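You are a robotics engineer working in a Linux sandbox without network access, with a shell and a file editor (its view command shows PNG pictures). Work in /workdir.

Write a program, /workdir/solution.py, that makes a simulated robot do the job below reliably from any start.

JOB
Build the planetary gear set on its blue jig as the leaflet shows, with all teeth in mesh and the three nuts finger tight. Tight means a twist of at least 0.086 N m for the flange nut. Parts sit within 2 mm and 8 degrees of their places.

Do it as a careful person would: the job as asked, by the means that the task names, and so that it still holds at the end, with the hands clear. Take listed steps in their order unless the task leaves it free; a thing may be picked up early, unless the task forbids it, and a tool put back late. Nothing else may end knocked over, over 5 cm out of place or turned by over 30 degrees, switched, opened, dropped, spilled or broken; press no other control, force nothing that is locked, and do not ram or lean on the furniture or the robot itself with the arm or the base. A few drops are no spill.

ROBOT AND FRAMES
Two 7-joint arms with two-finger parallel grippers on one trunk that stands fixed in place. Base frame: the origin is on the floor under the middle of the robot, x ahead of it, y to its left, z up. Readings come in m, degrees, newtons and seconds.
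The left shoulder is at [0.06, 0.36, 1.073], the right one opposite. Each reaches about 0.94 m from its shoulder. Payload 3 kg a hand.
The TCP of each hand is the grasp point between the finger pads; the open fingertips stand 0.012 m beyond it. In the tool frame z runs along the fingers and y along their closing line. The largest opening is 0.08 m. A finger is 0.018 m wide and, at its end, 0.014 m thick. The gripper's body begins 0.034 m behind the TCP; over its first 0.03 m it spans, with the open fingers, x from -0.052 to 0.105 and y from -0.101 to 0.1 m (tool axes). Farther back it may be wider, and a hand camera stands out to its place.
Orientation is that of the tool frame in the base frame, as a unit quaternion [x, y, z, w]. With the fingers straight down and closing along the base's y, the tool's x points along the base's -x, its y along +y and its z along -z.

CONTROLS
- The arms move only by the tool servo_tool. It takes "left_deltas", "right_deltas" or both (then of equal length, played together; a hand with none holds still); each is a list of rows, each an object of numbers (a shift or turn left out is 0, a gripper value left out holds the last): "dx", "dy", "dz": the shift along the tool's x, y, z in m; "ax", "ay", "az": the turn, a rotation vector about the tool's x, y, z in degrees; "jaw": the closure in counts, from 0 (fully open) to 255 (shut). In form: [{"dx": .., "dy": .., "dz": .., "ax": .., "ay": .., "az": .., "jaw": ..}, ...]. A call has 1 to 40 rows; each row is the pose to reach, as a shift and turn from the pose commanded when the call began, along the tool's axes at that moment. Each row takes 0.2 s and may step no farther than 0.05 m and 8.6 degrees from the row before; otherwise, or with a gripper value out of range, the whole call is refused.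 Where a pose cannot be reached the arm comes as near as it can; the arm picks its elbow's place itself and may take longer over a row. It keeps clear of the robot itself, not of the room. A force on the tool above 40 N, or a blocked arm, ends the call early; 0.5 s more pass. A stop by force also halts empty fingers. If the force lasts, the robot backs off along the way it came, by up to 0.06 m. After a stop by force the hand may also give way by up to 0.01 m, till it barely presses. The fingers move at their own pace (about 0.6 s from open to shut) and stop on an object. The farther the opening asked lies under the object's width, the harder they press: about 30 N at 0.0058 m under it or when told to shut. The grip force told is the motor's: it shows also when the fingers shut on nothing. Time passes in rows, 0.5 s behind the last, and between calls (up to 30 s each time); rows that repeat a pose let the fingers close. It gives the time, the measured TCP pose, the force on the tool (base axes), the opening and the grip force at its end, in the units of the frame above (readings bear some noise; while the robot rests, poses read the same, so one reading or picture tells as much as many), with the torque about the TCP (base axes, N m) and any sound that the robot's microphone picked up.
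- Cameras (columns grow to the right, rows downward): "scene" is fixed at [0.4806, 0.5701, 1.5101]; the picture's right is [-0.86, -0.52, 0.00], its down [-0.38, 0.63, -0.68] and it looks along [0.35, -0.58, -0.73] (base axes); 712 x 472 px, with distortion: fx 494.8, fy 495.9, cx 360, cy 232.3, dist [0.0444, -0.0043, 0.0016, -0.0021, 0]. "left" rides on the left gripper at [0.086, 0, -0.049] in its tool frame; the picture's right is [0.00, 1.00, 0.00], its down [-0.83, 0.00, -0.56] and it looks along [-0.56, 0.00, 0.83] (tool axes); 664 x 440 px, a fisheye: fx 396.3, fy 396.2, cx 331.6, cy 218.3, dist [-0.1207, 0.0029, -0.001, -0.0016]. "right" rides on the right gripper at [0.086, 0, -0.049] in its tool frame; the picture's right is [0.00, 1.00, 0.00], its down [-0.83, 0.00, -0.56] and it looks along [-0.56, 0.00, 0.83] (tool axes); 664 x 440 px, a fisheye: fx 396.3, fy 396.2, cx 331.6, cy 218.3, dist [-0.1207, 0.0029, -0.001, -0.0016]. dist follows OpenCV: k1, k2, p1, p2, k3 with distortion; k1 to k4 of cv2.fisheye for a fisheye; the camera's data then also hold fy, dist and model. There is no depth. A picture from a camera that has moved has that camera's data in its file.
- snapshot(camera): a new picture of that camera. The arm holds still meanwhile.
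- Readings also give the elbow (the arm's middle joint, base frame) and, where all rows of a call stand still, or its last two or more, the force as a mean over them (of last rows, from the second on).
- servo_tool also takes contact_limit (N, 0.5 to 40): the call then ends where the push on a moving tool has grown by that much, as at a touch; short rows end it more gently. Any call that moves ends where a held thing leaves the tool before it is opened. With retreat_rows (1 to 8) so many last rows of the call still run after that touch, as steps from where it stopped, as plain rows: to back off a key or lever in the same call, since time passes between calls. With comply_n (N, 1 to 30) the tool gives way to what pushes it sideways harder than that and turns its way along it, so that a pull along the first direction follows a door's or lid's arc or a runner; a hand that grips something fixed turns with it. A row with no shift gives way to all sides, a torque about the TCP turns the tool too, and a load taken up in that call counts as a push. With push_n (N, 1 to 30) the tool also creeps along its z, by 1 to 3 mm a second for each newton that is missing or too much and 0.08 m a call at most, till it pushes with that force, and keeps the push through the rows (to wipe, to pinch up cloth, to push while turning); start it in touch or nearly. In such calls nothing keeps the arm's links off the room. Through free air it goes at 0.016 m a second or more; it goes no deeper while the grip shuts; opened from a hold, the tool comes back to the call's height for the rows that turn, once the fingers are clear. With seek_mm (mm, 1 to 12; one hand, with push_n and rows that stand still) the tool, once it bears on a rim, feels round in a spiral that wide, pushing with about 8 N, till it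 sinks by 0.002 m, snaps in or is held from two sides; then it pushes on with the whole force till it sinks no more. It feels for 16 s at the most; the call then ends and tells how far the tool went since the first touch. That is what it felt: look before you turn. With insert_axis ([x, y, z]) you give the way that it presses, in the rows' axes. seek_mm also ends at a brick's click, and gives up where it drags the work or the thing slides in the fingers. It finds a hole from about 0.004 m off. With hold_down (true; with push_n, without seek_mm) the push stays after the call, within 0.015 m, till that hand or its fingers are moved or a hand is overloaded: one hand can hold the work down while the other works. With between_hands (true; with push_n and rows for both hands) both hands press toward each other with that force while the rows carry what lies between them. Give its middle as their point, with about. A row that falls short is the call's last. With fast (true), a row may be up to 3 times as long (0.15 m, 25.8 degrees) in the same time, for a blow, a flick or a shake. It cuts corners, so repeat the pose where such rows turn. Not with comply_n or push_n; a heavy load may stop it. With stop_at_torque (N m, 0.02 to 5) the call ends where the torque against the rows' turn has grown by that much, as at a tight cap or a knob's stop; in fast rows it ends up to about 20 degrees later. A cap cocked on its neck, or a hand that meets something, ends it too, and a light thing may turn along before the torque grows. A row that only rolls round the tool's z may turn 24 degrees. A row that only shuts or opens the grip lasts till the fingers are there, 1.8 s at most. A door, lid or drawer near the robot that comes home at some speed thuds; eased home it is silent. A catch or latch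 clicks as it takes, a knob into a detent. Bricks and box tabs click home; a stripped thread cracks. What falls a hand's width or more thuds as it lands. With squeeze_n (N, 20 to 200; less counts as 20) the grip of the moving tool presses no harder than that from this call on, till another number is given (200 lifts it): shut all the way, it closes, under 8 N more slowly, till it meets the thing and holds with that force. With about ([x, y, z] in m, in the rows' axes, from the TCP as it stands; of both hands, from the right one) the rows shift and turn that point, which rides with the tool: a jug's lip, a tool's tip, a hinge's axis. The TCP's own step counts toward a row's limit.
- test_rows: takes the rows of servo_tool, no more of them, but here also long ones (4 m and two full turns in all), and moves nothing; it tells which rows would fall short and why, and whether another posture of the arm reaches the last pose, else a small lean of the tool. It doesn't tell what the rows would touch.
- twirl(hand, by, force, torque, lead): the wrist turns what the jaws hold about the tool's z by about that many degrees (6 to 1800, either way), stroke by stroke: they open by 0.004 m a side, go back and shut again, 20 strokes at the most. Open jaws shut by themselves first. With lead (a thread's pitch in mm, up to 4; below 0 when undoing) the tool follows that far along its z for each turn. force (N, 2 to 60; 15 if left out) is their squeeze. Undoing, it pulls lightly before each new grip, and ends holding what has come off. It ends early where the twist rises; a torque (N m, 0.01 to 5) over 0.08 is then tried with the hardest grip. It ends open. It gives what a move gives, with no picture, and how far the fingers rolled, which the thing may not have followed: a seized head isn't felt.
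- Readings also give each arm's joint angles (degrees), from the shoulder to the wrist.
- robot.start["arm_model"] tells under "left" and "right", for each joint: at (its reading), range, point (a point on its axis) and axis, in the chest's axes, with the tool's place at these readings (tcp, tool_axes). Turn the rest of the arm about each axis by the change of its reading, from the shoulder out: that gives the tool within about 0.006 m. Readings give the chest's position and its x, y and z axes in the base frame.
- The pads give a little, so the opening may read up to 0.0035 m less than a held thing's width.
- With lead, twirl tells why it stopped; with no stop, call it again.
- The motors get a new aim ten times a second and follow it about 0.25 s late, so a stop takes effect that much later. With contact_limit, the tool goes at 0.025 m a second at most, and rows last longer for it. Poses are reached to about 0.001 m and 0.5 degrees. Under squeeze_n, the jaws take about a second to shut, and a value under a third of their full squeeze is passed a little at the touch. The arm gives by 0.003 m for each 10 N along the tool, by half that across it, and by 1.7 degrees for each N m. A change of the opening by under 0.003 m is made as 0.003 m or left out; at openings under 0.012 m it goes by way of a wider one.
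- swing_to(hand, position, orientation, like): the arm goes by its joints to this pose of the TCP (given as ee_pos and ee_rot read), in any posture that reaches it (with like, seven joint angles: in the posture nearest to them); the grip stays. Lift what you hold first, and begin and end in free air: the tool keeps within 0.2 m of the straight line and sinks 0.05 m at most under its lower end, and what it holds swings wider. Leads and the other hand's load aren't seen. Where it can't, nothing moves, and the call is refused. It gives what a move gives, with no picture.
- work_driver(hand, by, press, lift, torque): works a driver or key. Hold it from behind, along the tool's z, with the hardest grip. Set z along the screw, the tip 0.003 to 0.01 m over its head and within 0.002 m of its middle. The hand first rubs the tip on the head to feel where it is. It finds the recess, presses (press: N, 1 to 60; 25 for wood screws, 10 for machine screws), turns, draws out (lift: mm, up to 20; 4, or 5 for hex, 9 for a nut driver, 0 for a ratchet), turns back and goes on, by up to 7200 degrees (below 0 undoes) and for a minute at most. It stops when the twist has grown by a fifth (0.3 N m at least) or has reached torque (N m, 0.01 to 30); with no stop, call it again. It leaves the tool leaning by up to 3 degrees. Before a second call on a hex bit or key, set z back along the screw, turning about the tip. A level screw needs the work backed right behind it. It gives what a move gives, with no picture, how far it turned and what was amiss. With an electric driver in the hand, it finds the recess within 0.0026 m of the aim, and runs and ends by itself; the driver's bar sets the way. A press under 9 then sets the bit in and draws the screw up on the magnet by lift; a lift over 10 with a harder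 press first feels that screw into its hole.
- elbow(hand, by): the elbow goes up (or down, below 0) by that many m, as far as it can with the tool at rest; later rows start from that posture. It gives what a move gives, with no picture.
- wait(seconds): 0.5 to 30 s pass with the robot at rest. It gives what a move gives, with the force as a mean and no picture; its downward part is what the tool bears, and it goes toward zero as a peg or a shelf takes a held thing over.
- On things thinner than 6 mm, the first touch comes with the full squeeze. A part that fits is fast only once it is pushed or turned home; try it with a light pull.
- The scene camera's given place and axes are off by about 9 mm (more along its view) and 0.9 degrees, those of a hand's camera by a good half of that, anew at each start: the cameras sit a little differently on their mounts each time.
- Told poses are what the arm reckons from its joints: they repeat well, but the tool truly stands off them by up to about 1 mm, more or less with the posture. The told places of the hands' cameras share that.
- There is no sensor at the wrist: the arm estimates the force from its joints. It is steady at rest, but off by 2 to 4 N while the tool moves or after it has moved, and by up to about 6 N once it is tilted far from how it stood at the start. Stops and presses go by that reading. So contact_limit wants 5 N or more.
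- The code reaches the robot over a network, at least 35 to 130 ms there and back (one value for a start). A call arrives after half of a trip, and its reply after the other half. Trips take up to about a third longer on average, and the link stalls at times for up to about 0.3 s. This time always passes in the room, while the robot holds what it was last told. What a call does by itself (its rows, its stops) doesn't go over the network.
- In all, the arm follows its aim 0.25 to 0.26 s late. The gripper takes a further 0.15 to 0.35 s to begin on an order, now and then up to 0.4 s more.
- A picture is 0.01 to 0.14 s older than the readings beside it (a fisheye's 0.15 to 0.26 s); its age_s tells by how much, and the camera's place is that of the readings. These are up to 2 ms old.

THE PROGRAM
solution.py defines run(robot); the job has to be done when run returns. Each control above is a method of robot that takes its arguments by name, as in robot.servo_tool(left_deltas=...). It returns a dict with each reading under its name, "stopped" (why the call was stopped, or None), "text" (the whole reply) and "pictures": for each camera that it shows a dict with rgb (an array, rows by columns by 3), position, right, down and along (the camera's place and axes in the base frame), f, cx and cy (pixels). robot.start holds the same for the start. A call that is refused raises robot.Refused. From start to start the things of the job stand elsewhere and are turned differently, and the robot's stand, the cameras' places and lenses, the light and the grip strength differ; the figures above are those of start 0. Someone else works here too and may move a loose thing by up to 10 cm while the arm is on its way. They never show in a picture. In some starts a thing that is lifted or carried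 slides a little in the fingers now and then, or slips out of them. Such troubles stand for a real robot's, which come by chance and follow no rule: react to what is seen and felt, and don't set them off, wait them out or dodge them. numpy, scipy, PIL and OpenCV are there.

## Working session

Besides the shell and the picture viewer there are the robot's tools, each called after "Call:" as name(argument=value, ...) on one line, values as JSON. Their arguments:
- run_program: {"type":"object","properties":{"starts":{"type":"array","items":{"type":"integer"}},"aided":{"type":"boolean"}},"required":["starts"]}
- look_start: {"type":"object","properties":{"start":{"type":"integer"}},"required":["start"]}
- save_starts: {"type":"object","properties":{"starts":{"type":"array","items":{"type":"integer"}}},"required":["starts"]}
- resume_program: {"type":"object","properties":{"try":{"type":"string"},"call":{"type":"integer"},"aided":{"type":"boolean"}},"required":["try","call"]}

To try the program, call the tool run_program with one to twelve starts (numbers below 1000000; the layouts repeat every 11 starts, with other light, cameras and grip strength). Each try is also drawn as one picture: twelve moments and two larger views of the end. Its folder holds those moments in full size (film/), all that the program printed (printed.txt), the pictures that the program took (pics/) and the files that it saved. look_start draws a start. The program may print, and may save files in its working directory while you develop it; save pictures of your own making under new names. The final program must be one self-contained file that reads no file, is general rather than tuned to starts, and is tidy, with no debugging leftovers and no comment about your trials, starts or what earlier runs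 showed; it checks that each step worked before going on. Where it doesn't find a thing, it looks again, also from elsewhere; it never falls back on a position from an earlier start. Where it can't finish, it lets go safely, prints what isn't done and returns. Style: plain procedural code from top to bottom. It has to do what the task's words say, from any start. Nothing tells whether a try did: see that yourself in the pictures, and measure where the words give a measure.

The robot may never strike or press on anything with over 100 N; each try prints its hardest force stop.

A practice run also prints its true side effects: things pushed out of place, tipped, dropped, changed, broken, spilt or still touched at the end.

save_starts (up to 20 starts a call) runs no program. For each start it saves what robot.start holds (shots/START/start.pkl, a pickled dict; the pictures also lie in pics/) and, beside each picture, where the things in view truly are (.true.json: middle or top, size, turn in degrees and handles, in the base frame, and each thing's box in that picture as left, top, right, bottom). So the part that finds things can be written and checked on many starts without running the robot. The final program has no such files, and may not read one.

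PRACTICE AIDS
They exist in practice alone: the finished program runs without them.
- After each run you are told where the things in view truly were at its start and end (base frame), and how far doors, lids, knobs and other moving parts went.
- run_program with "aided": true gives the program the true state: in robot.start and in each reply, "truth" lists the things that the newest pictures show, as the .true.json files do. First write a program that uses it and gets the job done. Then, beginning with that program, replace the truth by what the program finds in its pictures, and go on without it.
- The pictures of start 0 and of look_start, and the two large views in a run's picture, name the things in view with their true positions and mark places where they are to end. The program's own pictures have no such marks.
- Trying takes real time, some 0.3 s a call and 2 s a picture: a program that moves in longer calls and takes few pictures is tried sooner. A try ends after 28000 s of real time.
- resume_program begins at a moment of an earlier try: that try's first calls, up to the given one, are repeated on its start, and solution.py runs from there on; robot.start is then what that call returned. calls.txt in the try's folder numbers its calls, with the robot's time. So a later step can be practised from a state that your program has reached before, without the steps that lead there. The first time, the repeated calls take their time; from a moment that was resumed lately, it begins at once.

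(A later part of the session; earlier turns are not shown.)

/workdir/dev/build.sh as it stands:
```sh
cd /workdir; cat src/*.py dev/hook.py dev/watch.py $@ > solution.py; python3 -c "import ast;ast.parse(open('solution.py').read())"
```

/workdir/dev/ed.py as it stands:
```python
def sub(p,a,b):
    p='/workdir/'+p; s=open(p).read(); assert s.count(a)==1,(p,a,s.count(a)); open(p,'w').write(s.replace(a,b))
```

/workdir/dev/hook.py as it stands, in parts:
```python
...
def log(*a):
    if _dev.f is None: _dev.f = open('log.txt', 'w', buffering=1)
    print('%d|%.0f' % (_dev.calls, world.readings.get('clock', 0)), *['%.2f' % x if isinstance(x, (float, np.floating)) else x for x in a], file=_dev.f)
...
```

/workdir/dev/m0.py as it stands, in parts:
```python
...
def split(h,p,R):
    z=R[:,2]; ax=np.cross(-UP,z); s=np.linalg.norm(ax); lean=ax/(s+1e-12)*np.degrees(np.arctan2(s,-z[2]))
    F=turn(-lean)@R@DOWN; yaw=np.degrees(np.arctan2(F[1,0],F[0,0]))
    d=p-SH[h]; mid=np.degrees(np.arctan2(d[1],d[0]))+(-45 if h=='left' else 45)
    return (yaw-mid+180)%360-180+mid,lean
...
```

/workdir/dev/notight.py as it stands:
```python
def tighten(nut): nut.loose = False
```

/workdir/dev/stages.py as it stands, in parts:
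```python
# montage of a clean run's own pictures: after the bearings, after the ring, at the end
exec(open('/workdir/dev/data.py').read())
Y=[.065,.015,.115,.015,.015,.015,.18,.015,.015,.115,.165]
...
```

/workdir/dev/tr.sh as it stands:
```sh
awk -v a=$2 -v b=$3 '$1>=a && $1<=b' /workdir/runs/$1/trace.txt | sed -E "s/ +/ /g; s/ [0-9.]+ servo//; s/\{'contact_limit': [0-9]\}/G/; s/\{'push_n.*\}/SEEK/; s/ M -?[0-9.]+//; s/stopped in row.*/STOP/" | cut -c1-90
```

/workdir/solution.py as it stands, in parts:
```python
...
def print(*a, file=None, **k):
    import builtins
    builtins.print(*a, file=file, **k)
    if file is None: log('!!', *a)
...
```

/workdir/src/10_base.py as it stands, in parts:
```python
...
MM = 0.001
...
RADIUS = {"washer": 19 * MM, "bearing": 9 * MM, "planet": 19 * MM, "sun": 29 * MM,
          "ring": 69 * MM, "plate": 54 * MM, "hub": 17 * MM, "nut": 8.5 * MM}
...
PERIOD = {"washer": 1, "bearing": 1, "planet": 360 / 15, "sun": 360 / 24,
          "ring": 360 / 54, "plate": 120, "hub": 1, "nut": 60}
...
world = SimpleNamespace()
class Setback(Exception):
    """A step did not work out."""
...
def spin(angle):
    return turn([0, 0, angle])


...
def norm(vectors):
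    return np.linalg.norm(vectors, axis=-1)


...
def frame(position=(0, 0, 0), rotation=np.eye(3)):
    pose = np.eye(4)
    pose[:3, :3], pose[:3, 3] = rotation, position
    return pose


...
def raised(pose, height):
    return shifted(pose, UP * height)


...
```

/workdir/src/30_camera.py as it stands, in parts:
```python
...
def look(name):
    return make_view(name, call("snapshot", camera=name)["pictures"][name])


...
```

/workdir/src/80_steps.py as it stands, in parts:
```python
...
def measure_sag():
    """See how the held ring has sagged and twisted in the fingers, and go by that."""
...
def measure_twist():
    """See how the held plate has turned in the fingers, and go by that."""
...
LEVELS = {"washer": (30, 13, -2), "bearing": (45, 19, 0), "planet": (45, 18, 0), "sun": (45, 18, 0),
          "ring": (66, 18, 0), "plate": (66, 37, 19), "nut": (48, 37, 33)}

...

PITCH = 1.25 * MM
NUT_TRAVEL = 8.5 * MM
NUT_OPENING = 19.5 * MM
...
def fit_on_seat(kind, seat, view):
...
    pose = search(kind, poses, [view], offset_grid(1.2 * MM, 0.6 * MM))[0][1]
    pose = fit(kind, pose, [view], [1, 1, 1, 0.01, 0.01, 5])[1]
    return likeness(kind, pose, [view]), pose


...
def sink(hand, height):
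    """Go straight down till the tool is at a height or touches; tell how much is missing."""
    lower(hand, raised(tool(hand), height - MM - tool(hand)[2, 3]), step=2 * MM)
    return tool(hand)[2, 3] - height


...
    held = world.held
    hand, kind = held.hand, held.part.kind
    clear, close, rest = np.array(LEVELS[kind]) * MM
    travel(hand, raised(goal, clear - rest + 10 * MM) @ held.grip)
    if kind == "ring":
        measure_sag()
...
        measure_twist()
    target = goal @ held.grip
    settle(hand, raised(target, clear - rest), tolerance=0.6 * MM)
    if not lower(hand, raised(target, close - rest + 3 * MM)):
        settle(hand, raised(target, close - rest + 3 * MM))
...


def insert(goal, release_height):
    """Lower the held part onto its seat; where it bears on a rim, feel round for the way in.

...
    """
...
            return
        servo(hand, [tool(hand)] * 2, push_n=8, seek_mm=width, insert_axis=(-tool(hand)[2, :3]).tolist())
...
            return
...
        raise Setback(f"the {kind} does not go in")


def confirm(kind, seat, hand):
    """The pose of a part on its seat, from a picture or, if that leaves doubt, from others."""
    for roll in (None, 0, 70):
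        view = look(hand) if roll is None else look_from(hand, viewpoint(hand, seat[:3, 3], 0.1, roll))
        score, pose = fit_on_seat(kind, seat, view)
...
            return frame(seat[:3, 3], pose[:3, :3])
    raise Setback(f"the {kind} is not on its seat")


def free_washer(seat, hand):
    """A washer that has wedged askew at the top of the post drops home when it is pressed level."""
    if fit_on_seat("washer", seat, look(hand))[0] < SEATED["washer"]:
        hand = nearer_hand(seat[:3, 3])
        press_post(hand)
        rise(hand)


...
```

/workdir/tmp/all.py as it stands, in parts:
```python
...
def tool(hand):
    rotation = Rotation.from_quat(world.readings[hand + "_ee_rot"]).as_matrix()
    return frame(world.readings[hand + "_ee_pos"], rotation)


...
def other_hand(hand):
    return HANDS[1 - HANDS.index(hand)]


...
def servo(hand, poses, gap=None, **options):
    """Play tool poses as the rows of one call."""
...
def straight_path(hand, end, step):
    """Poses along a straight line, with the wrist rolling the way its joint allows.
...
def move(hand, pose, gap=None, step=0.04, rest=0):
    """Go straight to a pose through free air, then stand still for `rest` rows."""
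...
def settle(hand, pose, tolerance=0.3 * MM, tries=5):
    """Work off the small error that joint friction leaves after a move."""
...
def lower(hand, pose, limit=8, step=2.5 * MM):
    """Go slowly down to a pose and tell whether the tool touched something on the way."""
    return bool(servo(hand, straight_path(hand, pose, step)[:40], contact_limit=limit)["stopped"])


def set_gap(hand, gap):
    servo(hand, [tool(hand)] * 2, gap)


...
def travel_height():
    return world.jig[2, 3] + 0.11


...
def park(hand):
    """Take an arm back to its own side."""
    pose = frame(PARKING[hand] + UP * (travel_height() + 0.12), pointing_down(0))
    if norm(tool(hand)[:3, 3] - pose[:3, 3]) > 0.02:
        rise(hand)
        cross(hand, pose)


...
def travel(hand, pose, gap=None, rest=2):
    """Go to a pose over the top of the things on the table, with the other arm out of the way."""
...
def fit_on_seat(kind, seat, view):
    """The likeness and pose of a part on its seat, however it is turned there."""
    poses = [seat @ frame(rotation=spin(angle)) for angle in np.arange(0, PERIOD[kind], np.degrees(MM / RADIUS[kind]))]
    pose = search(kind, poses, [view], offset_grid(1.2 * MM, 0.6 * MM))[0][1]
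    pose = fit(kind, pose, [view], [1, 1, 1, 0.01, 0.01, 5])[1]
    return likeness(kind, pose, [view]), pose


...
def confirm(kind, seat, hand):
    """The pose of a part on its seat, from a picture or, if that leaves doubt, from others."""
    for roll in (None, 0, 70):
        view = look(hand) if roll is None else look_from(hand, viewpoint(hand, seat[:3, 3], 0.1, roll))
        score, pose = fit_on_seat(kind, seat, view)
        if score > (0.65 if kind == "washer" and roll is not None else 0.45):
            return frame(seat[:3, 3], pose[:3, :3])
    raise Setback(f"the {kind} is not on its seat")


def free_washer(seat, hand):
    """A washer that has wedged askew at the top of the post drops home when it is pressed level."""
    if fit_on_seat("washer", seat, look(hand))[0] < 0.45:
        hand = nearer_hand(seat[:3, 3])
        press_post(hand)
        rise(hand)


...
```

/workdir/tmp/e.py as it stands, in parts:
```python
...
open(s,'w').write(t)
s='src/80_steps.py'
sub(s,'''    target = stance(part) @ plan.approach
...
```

```bash
cd /workdir && cp tmp/solution_030.py solution.py; d=$(ls -d runs/* | tail -1); sed -E 's/ +/ /g' $d/log.txt | cut -c1-140; bash dev/tr.sh ${d#runs/} 356 380
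```

```text
342|541 PICK plate left tilt 15 cost 1.27 gap 42 at [855.5 316. 747.8] lean 10
359|566 got [-0.7 -0.4 -0.1] gap 33.30 N 31.10
362|569 twist [-0.3 1.6 0.1 -1.9 -2. -8. ] true[-3.8 10.7 -0.5] y23.0 t4
371|583 in [-0. -0.5 1.3] up 0
374|588 seat plate 0.77 [-0.3 -0.5 0.4 0.1] true[-5.1 9.6 -0.5] y30.0 t0
376|595 !! The gear set is built and its nuts are tight.
376|595 END built 10 left 0 real 308
356 l 10 G [856.7 318.6 767.6] F [-0.6 1.4 -0.2] gap 42.2 
357 l 2 [856.6 318.3 767.3] F [-0.3 0.4 0. ] gap 33.3 
358 l 4 [856.2 318.3 788.3] F [-1.2 -0.1 -2.1] gap 33.3 
359 l 5 [857.3 318.7 890. ] F [-1.1 0.9 -2. ] gap 33.3 
360 l 9 [759.5 13.6 890.2] F [ 0.3 0.8 -1.6] gap 33.3 
361 l 3 [759.4 14.2 875.7] F [ 0.2 0.9 -1.9] gap 33.3 
363 l 5 G [760.5 15.3 865.7] F [ 0. 0.3 -1.8] gap 33.3 
364 l 2 [760.7 15.7 865.7] F [ 0.1 0.3 -1.9] gap 33.3 
365 l 11 G [761.2 16.4 839.2] F [ 0.4 0.5 -2.6] gap 33.3 
366 l 2 [760.2 16.3 840.2] F [ 1.1 0.6 -3.1] gap 33.3 
367 l 2 [760.5 15.6 839.1] F [ 0.4 1.2 -3.2] gap 33.3 
368 l 2 [760.6 15.6 839.3] F [ 0.4 1.2 -3.2] gap 33.3 
369 l 2 [760.6 16.5 839.6] F [ 0.2 0.7 -3.5] gap 33.3 
370 l 2 [760.6 15.8 839.9] F [ 0.9 2. -3.6] gap 33.3 
371 l 12 G [760.6 15.5 819.9] F [0.8 1.3 2.8] gap 33.3 
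372 l 2 [760.5 15.6 819.7] F [0.8 1.4 0.2] gap 40.5 
373 l 9 [761. 16.3 862.5] F [ 0.7 0. -0.6] gap 40.5 
375 l 2 [760.7 15.9 890.3] F [ 0.4 0. -0.3] gap 40.5 
376 l 21 [ 447.3 439.5 1008.5] F [-0.2 -0.7 0.2] gap 40.5 
```

```bash
cd /workdir && python3 - <<'E'
import sys; sys.path.insert(0,'/workdir/dev')
from ed import sub
s=open('/workdir/src/80_steps.py').read()
a=s.index('def insert(goal'); b=s.index('def confirm(')
sub('src/80_steps.py',s[a:b],'''def line_up(goal):
    """Bring the held part to just over its close fit, and give the tool's height once it is seated."""
    held = world.held
    hand, kind = held.hand, held.part.kind
    clear, close, rest = np.array(LEVELS[kind]) * MM
    travel(hand, raised(goal, clear - rest + 10 * MM) @ held.grip)
    if kind == "ring":
        measure_sag()
    elif kind == "plate":
        measure_twist()
    target = goal @ held.grip
    settle(hand, raised(target, clear - rest), tolerance=0.6 * MM)
    if not lower(hand, raised(target, close - rest + 3 * MM)):
        settle(hand, raised(target, close - rest + 3 * MM))
    return target[2, 3]


def insert(goal, release_height):
    """Lower the held part onto its seat; where it bears on a rim, feel round for the way in.

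    Feeling round can turn the plate in the fingers, so that is lined up anew each time.
    """
    hand, kind = world.held.hand, world.held.part.kind
    _, close, rest = np.array(LEVELS[kind]) * MM
    slack = min(4 * MM, (close - rest) / 2)
    for index, width in enumerate((2, 2, 2) if kind == "plate" else (3, 4, 6)):
        if index == 0 or kind == "plate":
            seated = line_up(goal)
        if sink(hand, seated + release_height) < slack or kind in ("washer", "ring"):
            return
        servo(hand, [tool(hand)] * 2, push_n=8, seek_mm=width, insert_axis=(-tool(hand)[2, :3]).tolist())
        if tool(hand)[2, 3] - seated - release_height < slack:
            return
    if tool(hand)[2, 3] - seated > (close - rest) * 0.75:
        raise Setback(f"the {kind} does not go in")


''')
sub('src/80_steps.py','''    """The likeness and pose of a part on its seat, however it is turned there."""
    poses = [seat @ frame(rotation=spin(angle)) for angle in np.arange(0, PERIOD[kind], np.degrees(MM / RADIUS[kind]))]
''','''    """The likeness and pose of a part on its seat; all but the plate may be turned anyhow there."""
    angles = [0] if kind == "plate" else np.arange(0, PERIOD[kind], np.degrees(MM / RADIUS[kind]))
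    poses = [seat @ frame(rotation=spin(angle)) for angle in angles]
''')
sub('src/80_steps.py','''        if score > (0.65 if kind == "washer" and roll is not None else 0.45):''','''        if score > (0.65 if kind == "washer" and roll is not None else SEATED[kind]):''')
sub('src/80_steps.py','''look(hand))[0] < 0.45:''','''look(hand))[0] < SEATED["washer"]:''')
sub('src/80_steps.py','''PITCH = 1.25 * MM''','''
# The likeness from which a part counts as seated.
SEATED = {"washer": 0.45, "bearing": 0.5, "planet": 0.55, "sun": 0.8, "ring": 0.65, "plate": 0.6, "nut": 0.55}

PITCH = 1.25 * MM''')
E
cat > dev/stress.py <<'E'
# emulate slips: let a part fall somewhere on its way to the seat
_stress = SimpleNamespace(rng=None, done=set())
_insert = insert
def insert(goal, height):
    if _stress.rng is None: _stress.rng = np.random.default_rng(int(abs(world.robot.start['left_ee_pos'][0]) * 1e4) + SEED)
    h, n = world.held, len(world.built)
    chance = {'washer': .6, 'bearing': .4, 'planet': .4, 'sun': .7, 'ring': .8, 'plate': .8, 'nut': .4}[h.part.kind]
    if n not in _stress.done:
        _stress.done.add(n)
        if _stress.rng.random() < chance:
            end = goal @ h.grip; end = raised(end, travel_height() - end[2, 3])
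            path = straight_path(h.hand, end, 0.04); t = _stress.rng.uniform(-.15, 1); k = max(0, int(t * len(path)))
            park(other_hand(h.hand)); move(h.hand, path[k])
            log('DROP', h.part.kind, tool(h.hand)[:2, 3] * 1000, 't %.2f' % t, 'r %.0f' % (1000 * norm((tool(h.hand) - world.jig)[:2, 3])))
            set_gap(h.hand, h.gap + 8 * MM); set_gap(h.hand, 0)
    _insert(goal, height)
SEED = 0
E
bash dev/build.sh dev/notight.py dev/stress.py
```

```text
(no output)
```

Call:
run_program(starts=[66,67,68,69,70,71,72,73], aided=true)

```text
start 66: the program ran to its end; ended at 1052 s after 669 calls; force stops 0; side effects: none; picture: runs/033_start66/film.png
truly, at the start (base frame, m): bronze thrust washer middle [0.825, -0.164, 0.759], turned -89.0 degrees; needle bearing middle [0.655, 0.025, 0.749], turned 90.0 degrees; planet gear middle [0.792, -0.042, 0.757], turned -41.0 degrees; needle bearing middle [0.722, -0.026, 0.757], turned 132.0 degrees; planet gear middle [0.593, 0.063, 0.749], turned 160.0 degrees; needle bearing middle [0.772, -0.184, 0.757], turned -25.0 degrees; planet gear middle [0.848, -0.296, 0.749], turned 58.0 degrees; sun gear middle [0.762, -0.277, 0.769], turned 130.0 degrees; ring gear middle [0.638, 0.256, 0.757], turned 11.0 degrees; three-armed plate middle [0.823, 0.174, 0.758], turned -149.0 degrees; flange nut middle [0.605, -0.049, 0.763], turned -89.0 degrees; flange nut middle [0.606, -0.115, 0.763], turned -89.0 degrees; flange nut middle [0.607, -0.181, 0.763], turned -89.0 degrees; parts board middle [0.726, -0.113, 0.751], turned -89.0 degrees; parts board middle [0.735, 0.26, 0.751], turned -90.0 degrees
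truly, at the end (base frame, m): bronze thrust washer middle [0.76, 0.065, 0.779], turned -59.0 degrees; needle bearing middle [0.738, 0.027, 0.789], turned 4.0 degrees; planet gear middle [0.738, 0.103, 0.789], turned -48.0 degrees; needle bearing middle [0.804, 0.065, 0.789], turned -167.0 degrees; planet gear middle [0.804, 0.065, 0.789], turned 24.0 degrees; needle bearing middle [0.738, 0.103, 0.789], turned 49.0 degrees; planet gear middle [0.783, -0.105, 0.767], turned -50.0 degrees; sun gear middle [0.762, -0.277, 0.769], turned 130.0 degrees; ring gear middle [0.638, 0.256, 0.757], turned 11.0 degrees; three-armed plate middle [0.823, 0.174, 0.758], turned -149.0 degrees; flange nut middle [0.604, -0.049, 0.763], turned -103.0 degrees; flange nut middle [0.606, -0.115, 0.763], turned -89.0 degrees; flange nut middle [0.607, -0.181, 0.763], turned -89.0 degrees; parts board middle [0.726, -0.113, 0.751], turned -89.0 degrees; parts board middle [0.735, 0.26, 0.751], turned -90.0 degrees
Setback: the planet slipped out of the fingers.
Not done: put on the planet, put on the sun, put on the ring, put on the plate, put on the nut, put on the nut, put on the nut, tighten a nut, tighten a nut, tighten a nut.

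start 67: the program ran to its end; ended at 2372 s after 1293 calls; force stops 0; side effects: none; picture: runs/033_start67/film.png
truly, at the start (base frame, m): bronze thrust washer middle [0.833, -0.247, 0.759], turned -90.0 degrees; needle bearing middle [0.853, -0.111, 0.757], turned 21.0 degrees; planet gear middle [0.698, -0.365, 0.749], turned 98.0 degrees; needle bearing middle [0.811, 0.09, 0.759], turned -78.0 degrees; planet gear middle [0.606, 0.037, 0.749], turned -130.0 degrees; needle bearing middle [0.633, -0.062, 0.749], turned -20.0 degrees; planet gear middle [0.787, -0.347, 0.749], turned 142.0 degrees; sun gear middle [0.949, -0.316, 0.769], turned -28.0 degrees; ring gear middle [0.626, 0.196, 0.757], turned 84.0 degrees; three-armed plate middle [0.768, 0.306, 0.756], turned 96.0 degrees; flange nut middle [0.615, -0.129, 0.763], turned -90.0 degrees; flange nut middle [0.615, -0.195, 0.763], turned -90.0 degrees; flange nut middle [0.615, -0.261, 0.763], turned -90.0 degrees; parts board middle [0.735, 0.222, 0.751], turned -91.0 degrees
truly, at the end (base frame, m): 
Setback: the washer slipped out of the fingers.
Setback: the washer slipped out of the fingers.
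Setback: the washer is no longer where it was.
Setback: the washer slipped out of the fingers.
Setback: the washer is not on its seat.
Setback: the planet slipped out of the fingers.
Setback: the planet slipped out of the fingers.
Setback: the planet slipped out of the fingers.
Setback: the sun slipped out of the fingers.
Setback: the sun is no longer where it was.
Setback: no sun is in sight.
Setback: the sun is no longer where it was.
Setback: the sun is no longer where it was.
Setback: no sun is in sight.
Setback: the sun is no longer where it was.
Setback: the sun is no longer where it was.
Not done: put on the sun, put on the ring, put on the plate, put on the nut, put on the nut, put on the nut, tighten a nut, tighten a nut, tighten a nut.

start 68: the program ran to its end; ended at 1825 s after 918 calls; force stops 0; side effects: pl sun on the floor; picture: runs/033_start68/film.png
truly, at the start (base frame, m): bronze thrust washer middle [0.833, -0.147, 0.759], turned -90.0 degrees; needle bearing middle [0.593, 0.098, 0.749], turned -20.0 degrees; planet gear middle [0.734, -0.223, 0.749], turned 87.0 degrees; needle bearing middle [0.56, -0.169, 0.749], turned 134.0 degrees; planet gear middle [0.613, 0.04, 0.749], turned 81.0 degrees; needle bearing middle [0.728, -0.014, 0.757], turned 173.0 degrees; planet gear middle [0.735, -0.126, 0.757], turned -18.0 degrees; sun gear middle [0.65, 0.119, 0.774], turned -76.0 degrees; ring gear middle [0.619, 0.422, 0.755], turned 143.0 degrees; three-armed plate middle [0.801, 0.355, 0.766], turned -89.0 degrees; flange nut middle [0.615, -0.029, 0.763], turned -90.0 degrees; flange nut middle [0.615, -0.095, 0.763], turned -90.0 degrees; flange nut middle [0.615, -0.161, 0.763], turned -90.0 degrees;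 parts board middle [0.714, 0.354, 0.751], turned -89.0 degrees; parts board middle [0.735, -0.095, 0.751], turned -90.0 degrees
truly, at the end (base frame, m): bronze thrust washer middle [0.76, 0.115, 0.779], turned -113.0 degrees; needle bearing middle [0.738, 0.077, 0.789], turned -4.0 degrees; planet gear middle [0.738, 0.077, 0.789], turned 24.0 degrees; needle bearing middle [0.738, 0.153, 0.789], turned 59.0 degrees; planet gear middle [0.804, 0.115, 0.789], turned 0.0 degrees; needle bearing middle [0.804, 0.115, 0.789], turned 158.0 degrees; planet gear middle [0.738, 0.153, 0.789], turned -72.0 degrees; ring gear middle [0.619, 0.422, 0.755], turned 143.0 degrees; three-armed plate middle [0.801, 0.355, 0.766], turned -89.0 degrees; flange nut middle [0.615, -0.029, 0.763], turned -90.0 degrees; flange nut middle [0.615, -0.095, 0.763], turned -90.0 degrees; flange nut middle [0.615, -0.161, 0.763], turned -90.0 degrees; parts board middle [0.714, 0.354, 0.751], turned -89.0 degrees; parts board middle [0.735, -0.095, 0.751], turned -90.0 degrees
Setback: the washer slipped out of the fingers.
Setback: the fingers did not close on the washer.
Setback: the sun slipped out of the fingers.
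Setback: no sun is in sight.
Setback: no sun is in sight.
Setback: no sun is in sight.
Setback: the sun is no longer where it was.
Setback: the sun is no longer where it was.
Setback: the sun is no longer where it was.
Setback: the sun is no longer where it was.
Not done: put on the sun, put on the ring, put on the plate, put on the nut, put on the nut, put on the nut, tighten a nut, tighten a nut, tighten a nut.

start 69: the program ran to its end; ended at 905 s after 488 calls; force stops 0; side effects: none; picture: runs/033_start69/film.png
truly, at the start (base frame, m): bronze thrust washer middle [0.819, -0.252, 0.759], turned -90.0 degrees; needle bearing middle [0.576, 0.013, 0.749], turned -55.0 degrees; planet gear middle [0.631, 0.073, 0.749], turned 173.0 degrees; needle bearing middle [0.644, -0.333, 0.749], turned -26.0 degrees; planet gear middle [0.6, -0.041, 0.749], turned 150.0 degrees; needle bearing middle [0.854, -0.084, 0.749], turned 151.0 degrees; planet gear middle [0.703, -0.35, 0.749], turned -114.0 degrees; sun gear middle [0.74, -0.154, 0.777], turned -130.0 degrees; ring gear middle [0.631, 0.276, 0.755], turned 41.0 degrees; three-armed plate middle [0.792, 0.269, 0.756], turned 84.0 degrees; flange nut middle [0.602, -0.132, 0.763], turned -90.0 degrees; flange nut middle [0.602, -0.198, 0.763], turned -90.0 degrees; flange nut middle [0.601, -0.264, 0.763], turned -90.0 degrees; parts board middle [0.725, 0.202, 0.751], turned -90.0 degrees; leaflet middle [0.995, 0.018, 0.873], turned -90.0 degrees
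truly, at the end (base frame, m): bronze thrust washer middle [0.792, -0.008, 0.78], turned -8.0 degrees; needle bearing middle [0.576, 0.013, 0.749], turned -55.0 degrees; planet gear middle [0.631, 0.073, 0.749], turned 173.0 degrees; needle bearing middle [0.644, -0.333, 0.749], turned -26.0 degrees; planet gear middle [0.6, -0.041, 0.749], turned 150.0 degrees; needle bearing middle [0.854, -0.084, 0.749], turned 151.0 degrees; planet gear middle [0.703, -0.35, 0.749], turned -114.0 degrees; sun gear middle [0.74, -0.154, 0.777], turned -130.0 degrees; ring gear middle [0.631, 0.276, 0.755], turned 41.0 degrees; three-armed plate middle [0.792, 0.269, 0.756], turned 84.0 degrees; flange nut middle [0.602, -0.132, 0.763], turned -90.0 degrees; flange nut middle [0.602, -0.198, 0.763], turned -90.0 degrees; flange nut middle [0.601, -0.264, 0.763], turned -90.0 degrees; parts board middle [0.725, 0.202, 0.751], turned -90.0 degrees; leaflet middle [0.995, 0.018, 0.873], turned -90.0 degrees
Setback: the washer slipped out of the fingers.
Setback: something is in the way at the washer.
Setback: something is in the way at the washer.
Setback: the washer is no longer where it was.
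Setback: something is in the way at the washer.
Setback: something is in the way at the washer.
Setback: something is in the way at the washer.
Not done: put on the washer, put on the bearing, put on the bearing, put on the bearing, put on the planet, put on the planet, put on the planet, put on the sun, put on the ring, put on the plate, put on the nut, put on the nut, put on the nut, tighten a nut, tighten a nut, tighten a nut.

start 70: the program ran to its end; ended at 1467 s after 822 calls; force stops 0; side effects: pl needles2 on the floor; picture: runs/033_start70/film.png
truly, at the start (base frame, m): bronze thrust washer middle [0.833, -0.247, 0.759], turned -90.0 degrees; needle bearing middle [0.869, 0.074, 0.749], turned 158.0 degrees; planet gear middle [0.623, -0.021, 0.749], turned -126.0 degrees; needle bearing middle [0.628, 0.053, 0.749], turned -80.0 degrees; planet gear middle [0.679, -0.142, 0.757], turned 60.0 degrees; needle bearing middle [0.815, -0.332, 0.749], turned -77.0 degrees; planet gear middle [0.745, -0.229, 0.757], turned 44.0 degrees; sun gear middle [0.93, -0.306, 0.769], turned 22.0 degrees; ring gear middle [0.61, 0.163, 0.755], turned 83.0 degrees; three-armed plate middle [0.803, 0.288, 0.756], turned -107.0 degrees; flange nut middle [0.615, -0.129, 0.763], turned -90.0 degrees; flange nut middle [0.615, -0.195, 0.763], turned -90.0 degrees; flange nut middle [0.615, -0.261, 0.763], turned -90.0 degrees; parts board middle [0.735, -0.195, 0.751], turned -90.0 degrees; parts board middle [0.728, 0.231, 0.751], turned -91.0 degrees
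truly, at the end (base frame, m): bronze thrust washer middle [0.76, 0.015, 0.779], turned -59.0 degrees; needle bearing middle [0.738, 0.053, 0.789], turned -147.0 degrees; planet gear middle [0.623, -0.021, 0.749], turned -126.0 degrees; needle bearing middle [0.804, 0.015, 0.789], turned -135.0 degrees; planet gear middle [0.679, -0.142, 0.757], turned 60.0 degrees; planet gear middle [0.745, -0.229, 0.757], turned 44.0 degrees; sun gear middle [0.93, -0.306, 0.769], turned 22.0 degrees; ring gear middle [0.612, 0.161, 0.755], turned 80.0 degrees; three-armed plate middle [0.811, 0.277, 0.756], turned -110.0 degrees; flange nut middle [0.615, -0.129, 0.763], turned -90.0 degrees; flange nut middle [0.615, -0.195, 0.763], turned -90.0 degrees; flange nut middle [0.615, -0.261, 0.763], turned -90.0 degrees; parts board middle [0.735, -0.195, 0.751], turned -90.0 degrees; parts board middle [0.733, 0.222, 0.751], turned -95.0 degrees
Setback: the bearing slipped out of the fingers.
Setback: the bearing slipped out of the fingers.
Setback: no bearing is in sight.
Setback: no bearing is in sight.
Setback: no bearing is in sight.
Setback: no bearing is in sight.
Setback: the left hand was held up: out of reach.
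Setback: no bearing is in sight.
Setback: no bearing is in sight.
Setback: the bearing is no longer where it was.
Setback: no bearing is in sight.
Not done: put on the bearing, put on the planet, put on the planet, put on the planet, put on the sun, put on the ring, put on the plate, put on the nut, put on the nut, put on the nut, tighten a nut, tighten a nut, tighten a nut.

start 71: the program ran to its end; ended at 1579 s after 873 calls; force stops 0; side effects: none; picture: runs/033_start71/film.png
truly, at the start (base frame, m): bronze thrust washer middle [0.833, -0.247, 0.759], turned -90.0 degrees; needle bearing middle [0.66, 0.018, 0.749], turned -90.0 degrees; planet gear middle [0.567, -0.173, 0.749], turned 14.0 degrees; needle bearing middle [0.603, 0.065, 0.749], turned 46.0 degrees; planet gear middle [0.763, -0.362, 0.749], turned -131.0 degrees; needle bearing middle [0.671, -0.082, 0.749], turned 68.0 degrees; planet gear middle [0.606, 0.0, 0.749], turned 51.0 degrees; sun gear middle [0.68, -0.266, 0.777], turned -120.0 degrees; ring gear middle [0.643, 0.289, 0.755], turned -110.0 degrees; three-armed plate middle [0.813, 0.28, 0.756], turned -45.0 degrees; flange nut middle [0.615, -0.129, 0.763], turned -90.0 degrees; flange nut middle [0.615, -0.195, 0.763], turned -90.0 degrees; flange nut middle [0.615, -0.261, 0.763], turned -90.0 degrees; parts board middle [0.73, 0.206, 0.751], turned -92.0 degrees; parts board middle [0.735, -0.195, 0.751], turned -90.0 degrees
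truly, at the end (base frame, m): bronze thrust washer middle [0.76, 0.015, 0.779], turned -59.0 degrees; needle bearing middle [0.599, -0.026, 0.749], turned -91.0 degrees; planet gear middle [0.567, -0.173, 0.749], turned 14.0 degrees; needle bearing middle [0.804, 0.015, 0.789], turned -75.0 degrees; planet gear middle [0.763, -0.362, 0.749], turned -131.0 degrees; needle bearing middle [0.738, 0.053, 0.789], turned -94.0 degrees; planet gear middle [0.603, 0.002, 0.749], turned 42.0 degrees; sun gear middle [0.68, -0.266, 0.777], turned -120.0 degrees; ring gear middle [0.643, 0.289, 0.755], turned -110.0 degrees; three-armed plate middle [0.813, 0.28, 0.756], turned -45.0 degrees; flange nut middle [0.615, -0.129, 0.763], turned -90.0 degrees; flange nut middle [0.615, -0.195, 0.763], turned -90.0 degrees; flange nut middle [0.615, -0.261, 0.763], turned -90.0 degrees; parts board middle [0.73, 0.206, 0.751], turned -92.0 degrees; parts board middle [0.735, -0.195, 0.751], turned -90.0 degrees
Setback: the bearing slipped out of the fingers.
Setback: no bearing is in sight.
Setback: the bearing slipped out of the fingers.
Setback: the fingers did not close on the bearing.
Setback: the fingers did not close on the bearing.
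Setback: the bearing is no longer where it was.
Setback: the right hand was held up: out of reach.
Setback: the fingers did not close on the bearing.
Setback: the fingers did not close on the bearing.
Not done: put on the bearing, put on the planet, put on the planet, put on the planet, put on the sun, put on the ring, put on the plate, put on the nut, put on the nut, put on the nut, tighten a nut, tighten a nut, tighten a nut.

start 72: the program ran to its end; ended at 889 s after 544 calls; force stops 0; side effects: none; picture: runs/033_start72/film.png
truly, at the start (base frame, m): bronze thrust washer middle [0.626, -0.057, 0.759], turned -135.0 degrees; needle bearing middle [0.384, 0.037, 0.749], turned -63.0 degrees; planet gear middle [0.68, 0.091, 0.757], turned 32.0 degrees; needle bearing middle [0.788, 0.049, 0.749], turned -37.0 degrees; planet gear middle [0.472, -0.043, 0.749], turned 25.0 degrees; needle bearing middle [0.683, 0.151, 0.759], turned 135.0 degrees; planet gear middle [0.629, 0.043, 0.757], turned 107.0 degrees; sun gear middle [0.723, -0.166, 0.769], turned 42.0 degrees; ring gear middle [0.896, 0.448, 0.757], turned 112.0 degrees; three-armed plate middle [0.665, 0.289, 0.748], turned -117.0 degrees; flange nut middle [0.556, 0.181, 0.763], turned -135.0 degrees; flange nut middle [0.509, 0.134, 0.763], turned -135.0 degrees; flange nut middle [0.462, 0.088, 0.763], turned -135.0 degrees; parts board middle [0.594, 0.049, 0.751], turned -135.0 degrees
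truly, at the end (base frame, m): bronze thrust washer middle [0.74, 0.146, 0.779], turned -171.0 degrees; needle bearing middle [0.384, 0.037, 0.749], turned -63.0 degrees; planet gear middle [0.68, 0.091, 0.757], turned 32.0 degrees; needle bearing middle [0.788, 0.049, 0.749], turned -37.0 degrees; planet gear middle [0.472, -0.043, 0.749], turned 25.0 degrees; needle bearing middle [0.683, 0.151, 0.759], turned 135.0 degrees; planet gear middle [0.629, 0.043, 0.757], turned 107.0 degrees; sun gear middle [0.723, -0.166, 0.769], turned 42.0 degrees; ring gear middle [0.896, 0.448, 0.757], turned 112.0 degrees; three-armed plate middle [0.665, 0.289, 0.748], turned -117.0 degrees; flange nut middle [0.556, 0.181, 0.763], turned -135.0 degrees; flange nut middle [0.509, 0.134, 0.763], turned -135.0 degrees; flange nut middle [0.462, 0.088, 0.763], turned -135.0 degrees; parts board middle [0.594, 0.049, 0.751], turned -135.0 degrees
Setback: the washer slipped out of the fingers.
Setback: something is in the way at the washer.
Setback: something is in the way at the washer.
Setback: something is in the way at the washer.
Setback: something is in the way at the washer.
Setback: something is in the way at the washer.
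Setback: the left hand was held up: out of reach.
Not done: put on the washer, put on the bearing, put on the bearing, put on the bearing, put on the planet, put on the planet, put on the planet, put on the sun, put on the ring, put on the plate, put on the nut, put on the nut, put on the nut, tighten a nut, tighten a nut, tighten a nut.

start 73: the program ran to its end; ended at 1940 s after 939 calls; force stops 0; side effects: none; picture: runs/033_start73/film.png
truly, at the start (base frame, m): bronze thrust washer middle [0.833, -0.247, 0.759], turned -90.0 degrees; needle bearing middle [0.565, -0.156, 0.749], turned 5.0 degrees; planet gear middle [0.81, -0.384, 0.749], turned -59.0 degrees; needle bearing middle [0.629, -0.05, 0.749], turned -159.0 degrees; planet gear middle [0.617, 0.022, 0.749], turned 126.0 degrees; needle bearing middle [0.754, -0.196, 0.757], turned 45.0 degrees; planet gear middle [0.732, -0.3, 0.754], turned -10.0 degrees; sun gear middle [0.935, -0.283, 0.769], turned 53.0 degrees; ring gear middle [0.614, 0.261, 0.757], turned -48.0 degrees; three-armed plate middle [0.855, 0.329, 0.754], turned 3.0 degrees; flange nut middle [0.615, -0.129, 0.763], turned -90.0 degrees; flange nut middle [0.615, -0.195, 0.763], turned -90.0 degrees; flange nut middle [0.615, -0.261, 0.763], turned -90.0 degrees; parts board middle [0.735, -0.195, 0.751], turned -90.0 degrees; parts board middle [0.725, 0.238, 0.751], turned -88.0 degrees
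truly, at the end (base frame, m): bronze thrust washer middle [0.76, 0.015, 0.779], turned -61.0 degrees; needle bearing middle [0.738, 0.053, 0.789], turned 113.0 degrees; planet gear middle [0.804, 0.015, 0.789], turned 48.0 degrees; needle bearing middle [0.804, 0.015, 0.789], turned 124.0 degrees; planet gear middle [0.131, -0.127, 0.055], turned -99.0 degrees; needle bearing middle [0.738, -0.023, 0.789], turned 63.0 degrees; planet gear middle [0.738, 0.053, 0.789], turned 143.0 degrees; sun gear middle [0.935, -0.283, 0.769], turned 53.0 degrees; ring gear middle [0.614, 0.261, 0.757], turned -48.0 degrees; three-armed plate middle [0.855, 0.329, 0.754], turned 3.0 degrees; flange nut middle [0.615, -0.129, 0.763], turned -90.0 degrees; flange nut middle [0.615, -0.195, 0.763], turned -90.0 degrees; flange nut middle [0.615, -0.261, 0.763], turned -90.0 degrees; parts board middle [0.735, -0.195, 0.751], turned -90.0 degrees; parts board middle [0.725, 0.238, 0.751], turned -88.0 degrees
Setback: the bearing slipped out of the fingers.
Setback: the planet slipped out of the fingers.
Setback: no planet is in sight.
Setback: no planet is in sight.
Setback: no planet is in sight.
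Setback: no planet is in sight.
Setback: no planet is in sight.
Setback: no planet is in sight.
Setback: no planet is in sight.
Setback: no planet is in sight.
Not done: put on the planet, put on the sun, put on the ring, put on the plate, put on the nut, put on the nut, put on the nut, tighten a nut, tighten a nut, tighten a nut.
```

```bash
cd /workdir && cp tmp/solution_030.py solution.py; cat > dev/drops.py <<'E'
# one line per emulated drop: what followed
import sys,re
for d in sys.argv[1:]:
    print('==',d[5:]); cur=None; out=[]
    for l in open(d+'/log.txt'):
        l=re.sub(' +',' ',l.strip()); w=l.split(' ')
        if len(w)<2: continue
        if w[1]=='DROP': cur=[w[0].split('|')[0],w[2],'r'+w[-1]]; out.append(cur)
        elif w[1]=='END' or 'Error' in l: out.append([l[:100]])
        elif cur is not None:
            if w[1]=='PICK' and w[2]!=cur[1]: cur=None
            elif w[1]=='PICK': cur.append('P'+w[-1])
            elif w[1]=='hunt': cur.append('h' if '[]' in l else 'H')
            elif w[1]=='SETDOWN': cur.append('D')
            elif w[1]=='in': cur.append('IN')
            elif w[1]=='!!' and 'slipped' not in l and 'in sight' not in l and 'Setback' in l: cur.append('!'+('moved' if 'longer' in l else 'way' if 'way' in l else 'close' if 'close' in l else 'seat' if 'seat' in l else 'cant' if "can't" in l else l[-30:]))
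    for o in out: print(' '.join(o)[:170])
E
python3 dev/drops.py runs/033*
```

```text
== 033_start66
238 planet r71 H P0 IN P91 D P89 D P89 D P89 D P89 D P89 D P89 D P89 D P89 D P89 D P89 D P89 D P89 D P89 D P89 D P89 D
669|1052 END built 6 left 10 real 818
== 033_start67
94 washer r78 P4 P0 !moved P4 P0 IN !seat H P11 IN
501 planet r77 P0 IN P0
586 planet r175 P0 P0 IN P0 IN
758 sun r341 H P91 !moved h H P90 !moved H P90 !moved h H P90 !moved H P89 !moved H
1293|2372 END built 7 left 9 real 3458
== 033_start68
95 washer r234 P4 !close P0 IN
395 sun r75 h h h H P90 !moved H P90 !moved H P88 !moved H P89 !moved H
918|1825 END built 7 left 9 real 3155
== 033_start69
95 washer r31 H P4 !way H P4 !way H P4 !moved H P4 !way H P5 !way H P4 !way H
488|905 END built 0 left 16 real 922
== 033_start70
121 bearing r43 h P0
205 bearing r312 h P0 IN h h h !and was held up: out of reach. h h H P95 !moved h
822|1467 END built 3 left 13 real 1259
== 033_start71
149 bearing r38 H P0 IN H P90
331 bearing r88 H P90 !close H P91 !close H P89 !moved H P90 !and was held up: out of reach. H P90 !close H P90 !close h
873|1579 END built 3 left 13 real 1373
== 033_start72
102 washer r40 H P0 !way H P0 !way H P0 !way H P0 !way H P0 !way H P0 !and was held up: out of reach. H
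544|888 END built 0 left 16 real 895
== 033_start73
160 bearing r21 H P0 IN P90 IN
307 planet r69 h P0 IN P21 IN h h h h h h h h
939|1940 END built 6 left 10 real 3360
```

```bash
cd /workdir
sed -E 's/ +/ /g' runs/033_start66/log.txt | awk -F'|' '$1>=238 && $1<=390' | cut -c1-130; sed -E 's/ +/ /g' runs/033_start71/log.txt | awk -F'|' '$1>=300 && $1<=470' | cut -c1-130;  sed -E 's/ +/ /g' runs/033_start67/log.txt | awk -F'|' '$1>=750' | grep -E "hunt|DROP" | cut -c1-130; sed -E 's/ +/ /g' runs/033_start67/log.txt | awk -F'|' '$1>=90 && $1<=420' | grep -v survey | cut -c1-110
```

```text
238|370 DROP planet [766.8 -6.4] t 0.72 r 71
240|372 !! Setback: the planet slipped out of the fingers.
291|455 seat planet 0.26 [ 0.2 -0.3 -0.2 5.4] true[ 65.7 -37.7 -0.2] y24.0 t0
291|455 seat planet 0.30 [ 0.1 0.2 -0.2 17.5] true[ 65.7 -37.7 -0.2] y24.0 t0
291|455 seat planet 0.21 [ 0.1 0.2 -0.3 6.5] true[ 65.7 -37.7 -0.2] y24.0 t0
291|455 hunt planet [(array([668.4, -55.8, 766.8]), 91)]
291|455 survey 8 of 8 min 0.72
291|455 PICK planet right tilt -15 cost 1.17 gap 46 at [792.8 -42.8 749.2] lean 0
305|507 got [ 0.1 -0. -0.5] gap 36.70 N 30.70
316|522 in [0.7 0.1 0.3] up 0
319|526 seat planet 0.80 [ 0.7 -0.6 -0.3 0.3] true[-0.3 0.3 -0.2] y-48.0 t0
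319|526 PICK planet right tilt -37 cost 1.00 gap 46 at [668.4 -55.8 766.8] lean 91
335|548 got [-0.6 -0.2 -0. ] gap 36.70 N 31.50
340|562 SETDOWN [ 569.5 -271.1 759.1] lean 89
340|562 PICK planet right tilt -37 cost 0.46 gap 46 at [ 569.5 -271.1 759.1] lean 89
357|583 got [ 2. 2.7 -0.1] gap 36.50 N 31.90
363|602 SETDOWN [789.3 -99.6 767.1] lean 89
363|602 PICK planet right tilt -37 cost 0.72 gap 46 at [789.3 -99.6 767.1] lean 89
377|620 got [-0.6 0.3 -0.1] gap 36.30 N 30.90
382|631 SETDOWN [789. -99.3 767.1] lean 89
382|631 PICK planet right tilt -37 cost 0.72 gap 46 at [789. -99.3 767.1] lean 89
311|504 seat bearing 0.21 [-2. 1.7 0.1 0. ] true[65.9 38.7 0.3] y-75.0 t0
311|504 seat bearing 0.35 [-2.1 1.5 0.4 -0.1] true[65.9 38.7 0.3] y-75.0 t0
311|504 seat bearing 0.49 [ 0.3 -0.4 -0. 0.2] true[65.9 38.7 0.3] y-75.0 t0
311|504 hunt bearing [(array([650.6, 17.9, 748.9]), 90)]
311|504 survey 10 of 10 min 0.72
313|520 UNWOUND left [ -9. -19. -1.]
315|524 UNWOUND right [-10. -19. -1.]
315|524 PICK bearing left tilt 68 cost 5.11 gap 26 at [650.6 17.9 748.9] lean 90
330|544 got [-0.7 -0.1 -0.3] gap 16.90 N 43.10
331|546 DROP bearing [671.9 7.1] t 0.20 r 88
333|548 !! Setback: the bearing slipped out of the fingers.
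396|651 seat bearing 0.29 [0.3 2.6 0.1 0.2] true[65.9 38.7 0.3] y-75.0 t0
396|651 seat bearing 0.59 [ 2.6 -1.1 -0.1 -0.4] true[65.9 38.7 0.3] y-75.0 t0
396|651 seat bearing 0.44 [ 0.2 -0.1 -0.1 0. ] true[65.9 38.7 0.3] y-75.0 t0
396|651 hunt bearing [(array([597.7, -39.4, 748.9]), 90)]
396|651 survey 10 of 10 min 0.72
396|651 PICK bearing right tilt -90 cost 0.61 gap 78 at [597.7 -39.4 748.9] lean 90
409|693 !! Setback: the fingers did not close on the bearing.
758|1090 DROP sun [ 927.9 -281.9] t 0.01 r 341
825|1216 hunt sun [(array([696.3, -47.6, 809. ]), 91)]
896|1378 hunt sun []
961|1533 hunt sun [(array([828.6, -9.5, 817.9]), 90)]
1027|1690 hunt sun [(array([829.9, -9.1, 817.4]), 90)]
1093|1854 hunt sun []
1155|2004 hunt sun [(array([702.8, -42.2, 810.2]), 90)]
1224|2174 hunt sun [(array([836.9, -8.7, 819.5]), 89)]
1290|2334 hunt sun [(array([833.7, -9.4, 819.1]), 91)]
93|136 got [ 0.4 0.1 -0.5] gap 36.80 N 22.20
94|137 DROP washer [780.2 -61. ] t 0.59 r 78
96|140 !! Setback: the washer slipped out of the fingers.
133|178 PICK washer right tilt 8 cost 0.42 gap 46 at [ 775.1 -171.1 747.8] lean 4
149|210 !! Setback: the washer slipped out of the fingers.
186|248 PICK washer right tilt 8 cost 0.43 gap 46 at [ 774.9 -171.1 748.7] lean 0
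193|269 !! Setback: the washer is no longer where it was.
232|311 PICK washer right tilt -8 cost 0.60 gap 46 at [ 837.7 -213.3 748.2] lean 4
248|342 !! Setback: the washer slipped out of the fingers.
286|382 PICK washer right tilt -8 cost 0.72 gap 46 at [ 839.2 -217.8 747.8] lean 0
302|415 got [-0.8 -0.3 0.6] gap 36.50 N 23.10
312|428 in [0. 0.8 5.7] up 7
315|432 seat washer 0.12 [ 1.6 -0.2 0.3 0. ] true[ 0.1 0.4 11.9] y34.0 t163
315|432 PRESS
324|449 seat washer 0.07 [-1.3 1.1 -0.3 -0. ] true[ 0.1 0.4 10.9] y32.0 t168
328|459 seat washer 0.22 [-0.1 -1.2 0.1 -0.1] true[ 0.1 0.4 10.9] y32.0 t168
332|464 seat washer 0.23 [ 1.3 0.8 -0.2 0. ] true[ 0.1 0.4 10.9] y32.0 t168
332|464 !! Setback: the washer is not on its seat.
376|532 seat washer 0.72 [ 0.7 -3.3 0.9 0.2] true[ 0.1 0.4 10.9] y32.0 t168
376|532 seat washer 0.16 [ 1.2 -1.2 0. 0.1] true[ 0.1 0.4 10.9] y32.0 t168
376|532 seat washer 0.73 [ 3. 1.6 1. -0.1] true[ 0.1 0.4 10.9] y32.0 t168
376|532 hunt washer [(array([759.7, 14.7, 789.6]), 11)]
376|532 PICK washer left tilt -8 cost 1.94 gap 46 at [759.7 14.7 789.6] lean 11
390|568 got [-1.3 -0.3 0.8] gap 36.50 N 22.70
399|581 in [-0.3 0. 7.9] up 7
402|585 seat washer 0.06 [ 0.3 -1.4 0.4 -0. ] true[ 0.1 -0.6 11.9] y-31.0 t154
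402|585 PRESS
410|596 seat washer 1.02 [-1.6 0.1 0.4 -0.3] 
410|596 PICK bearing left tilt 15 cost 0.95 gap 26 at [633.4 -61.9 740.3] lean 0
```

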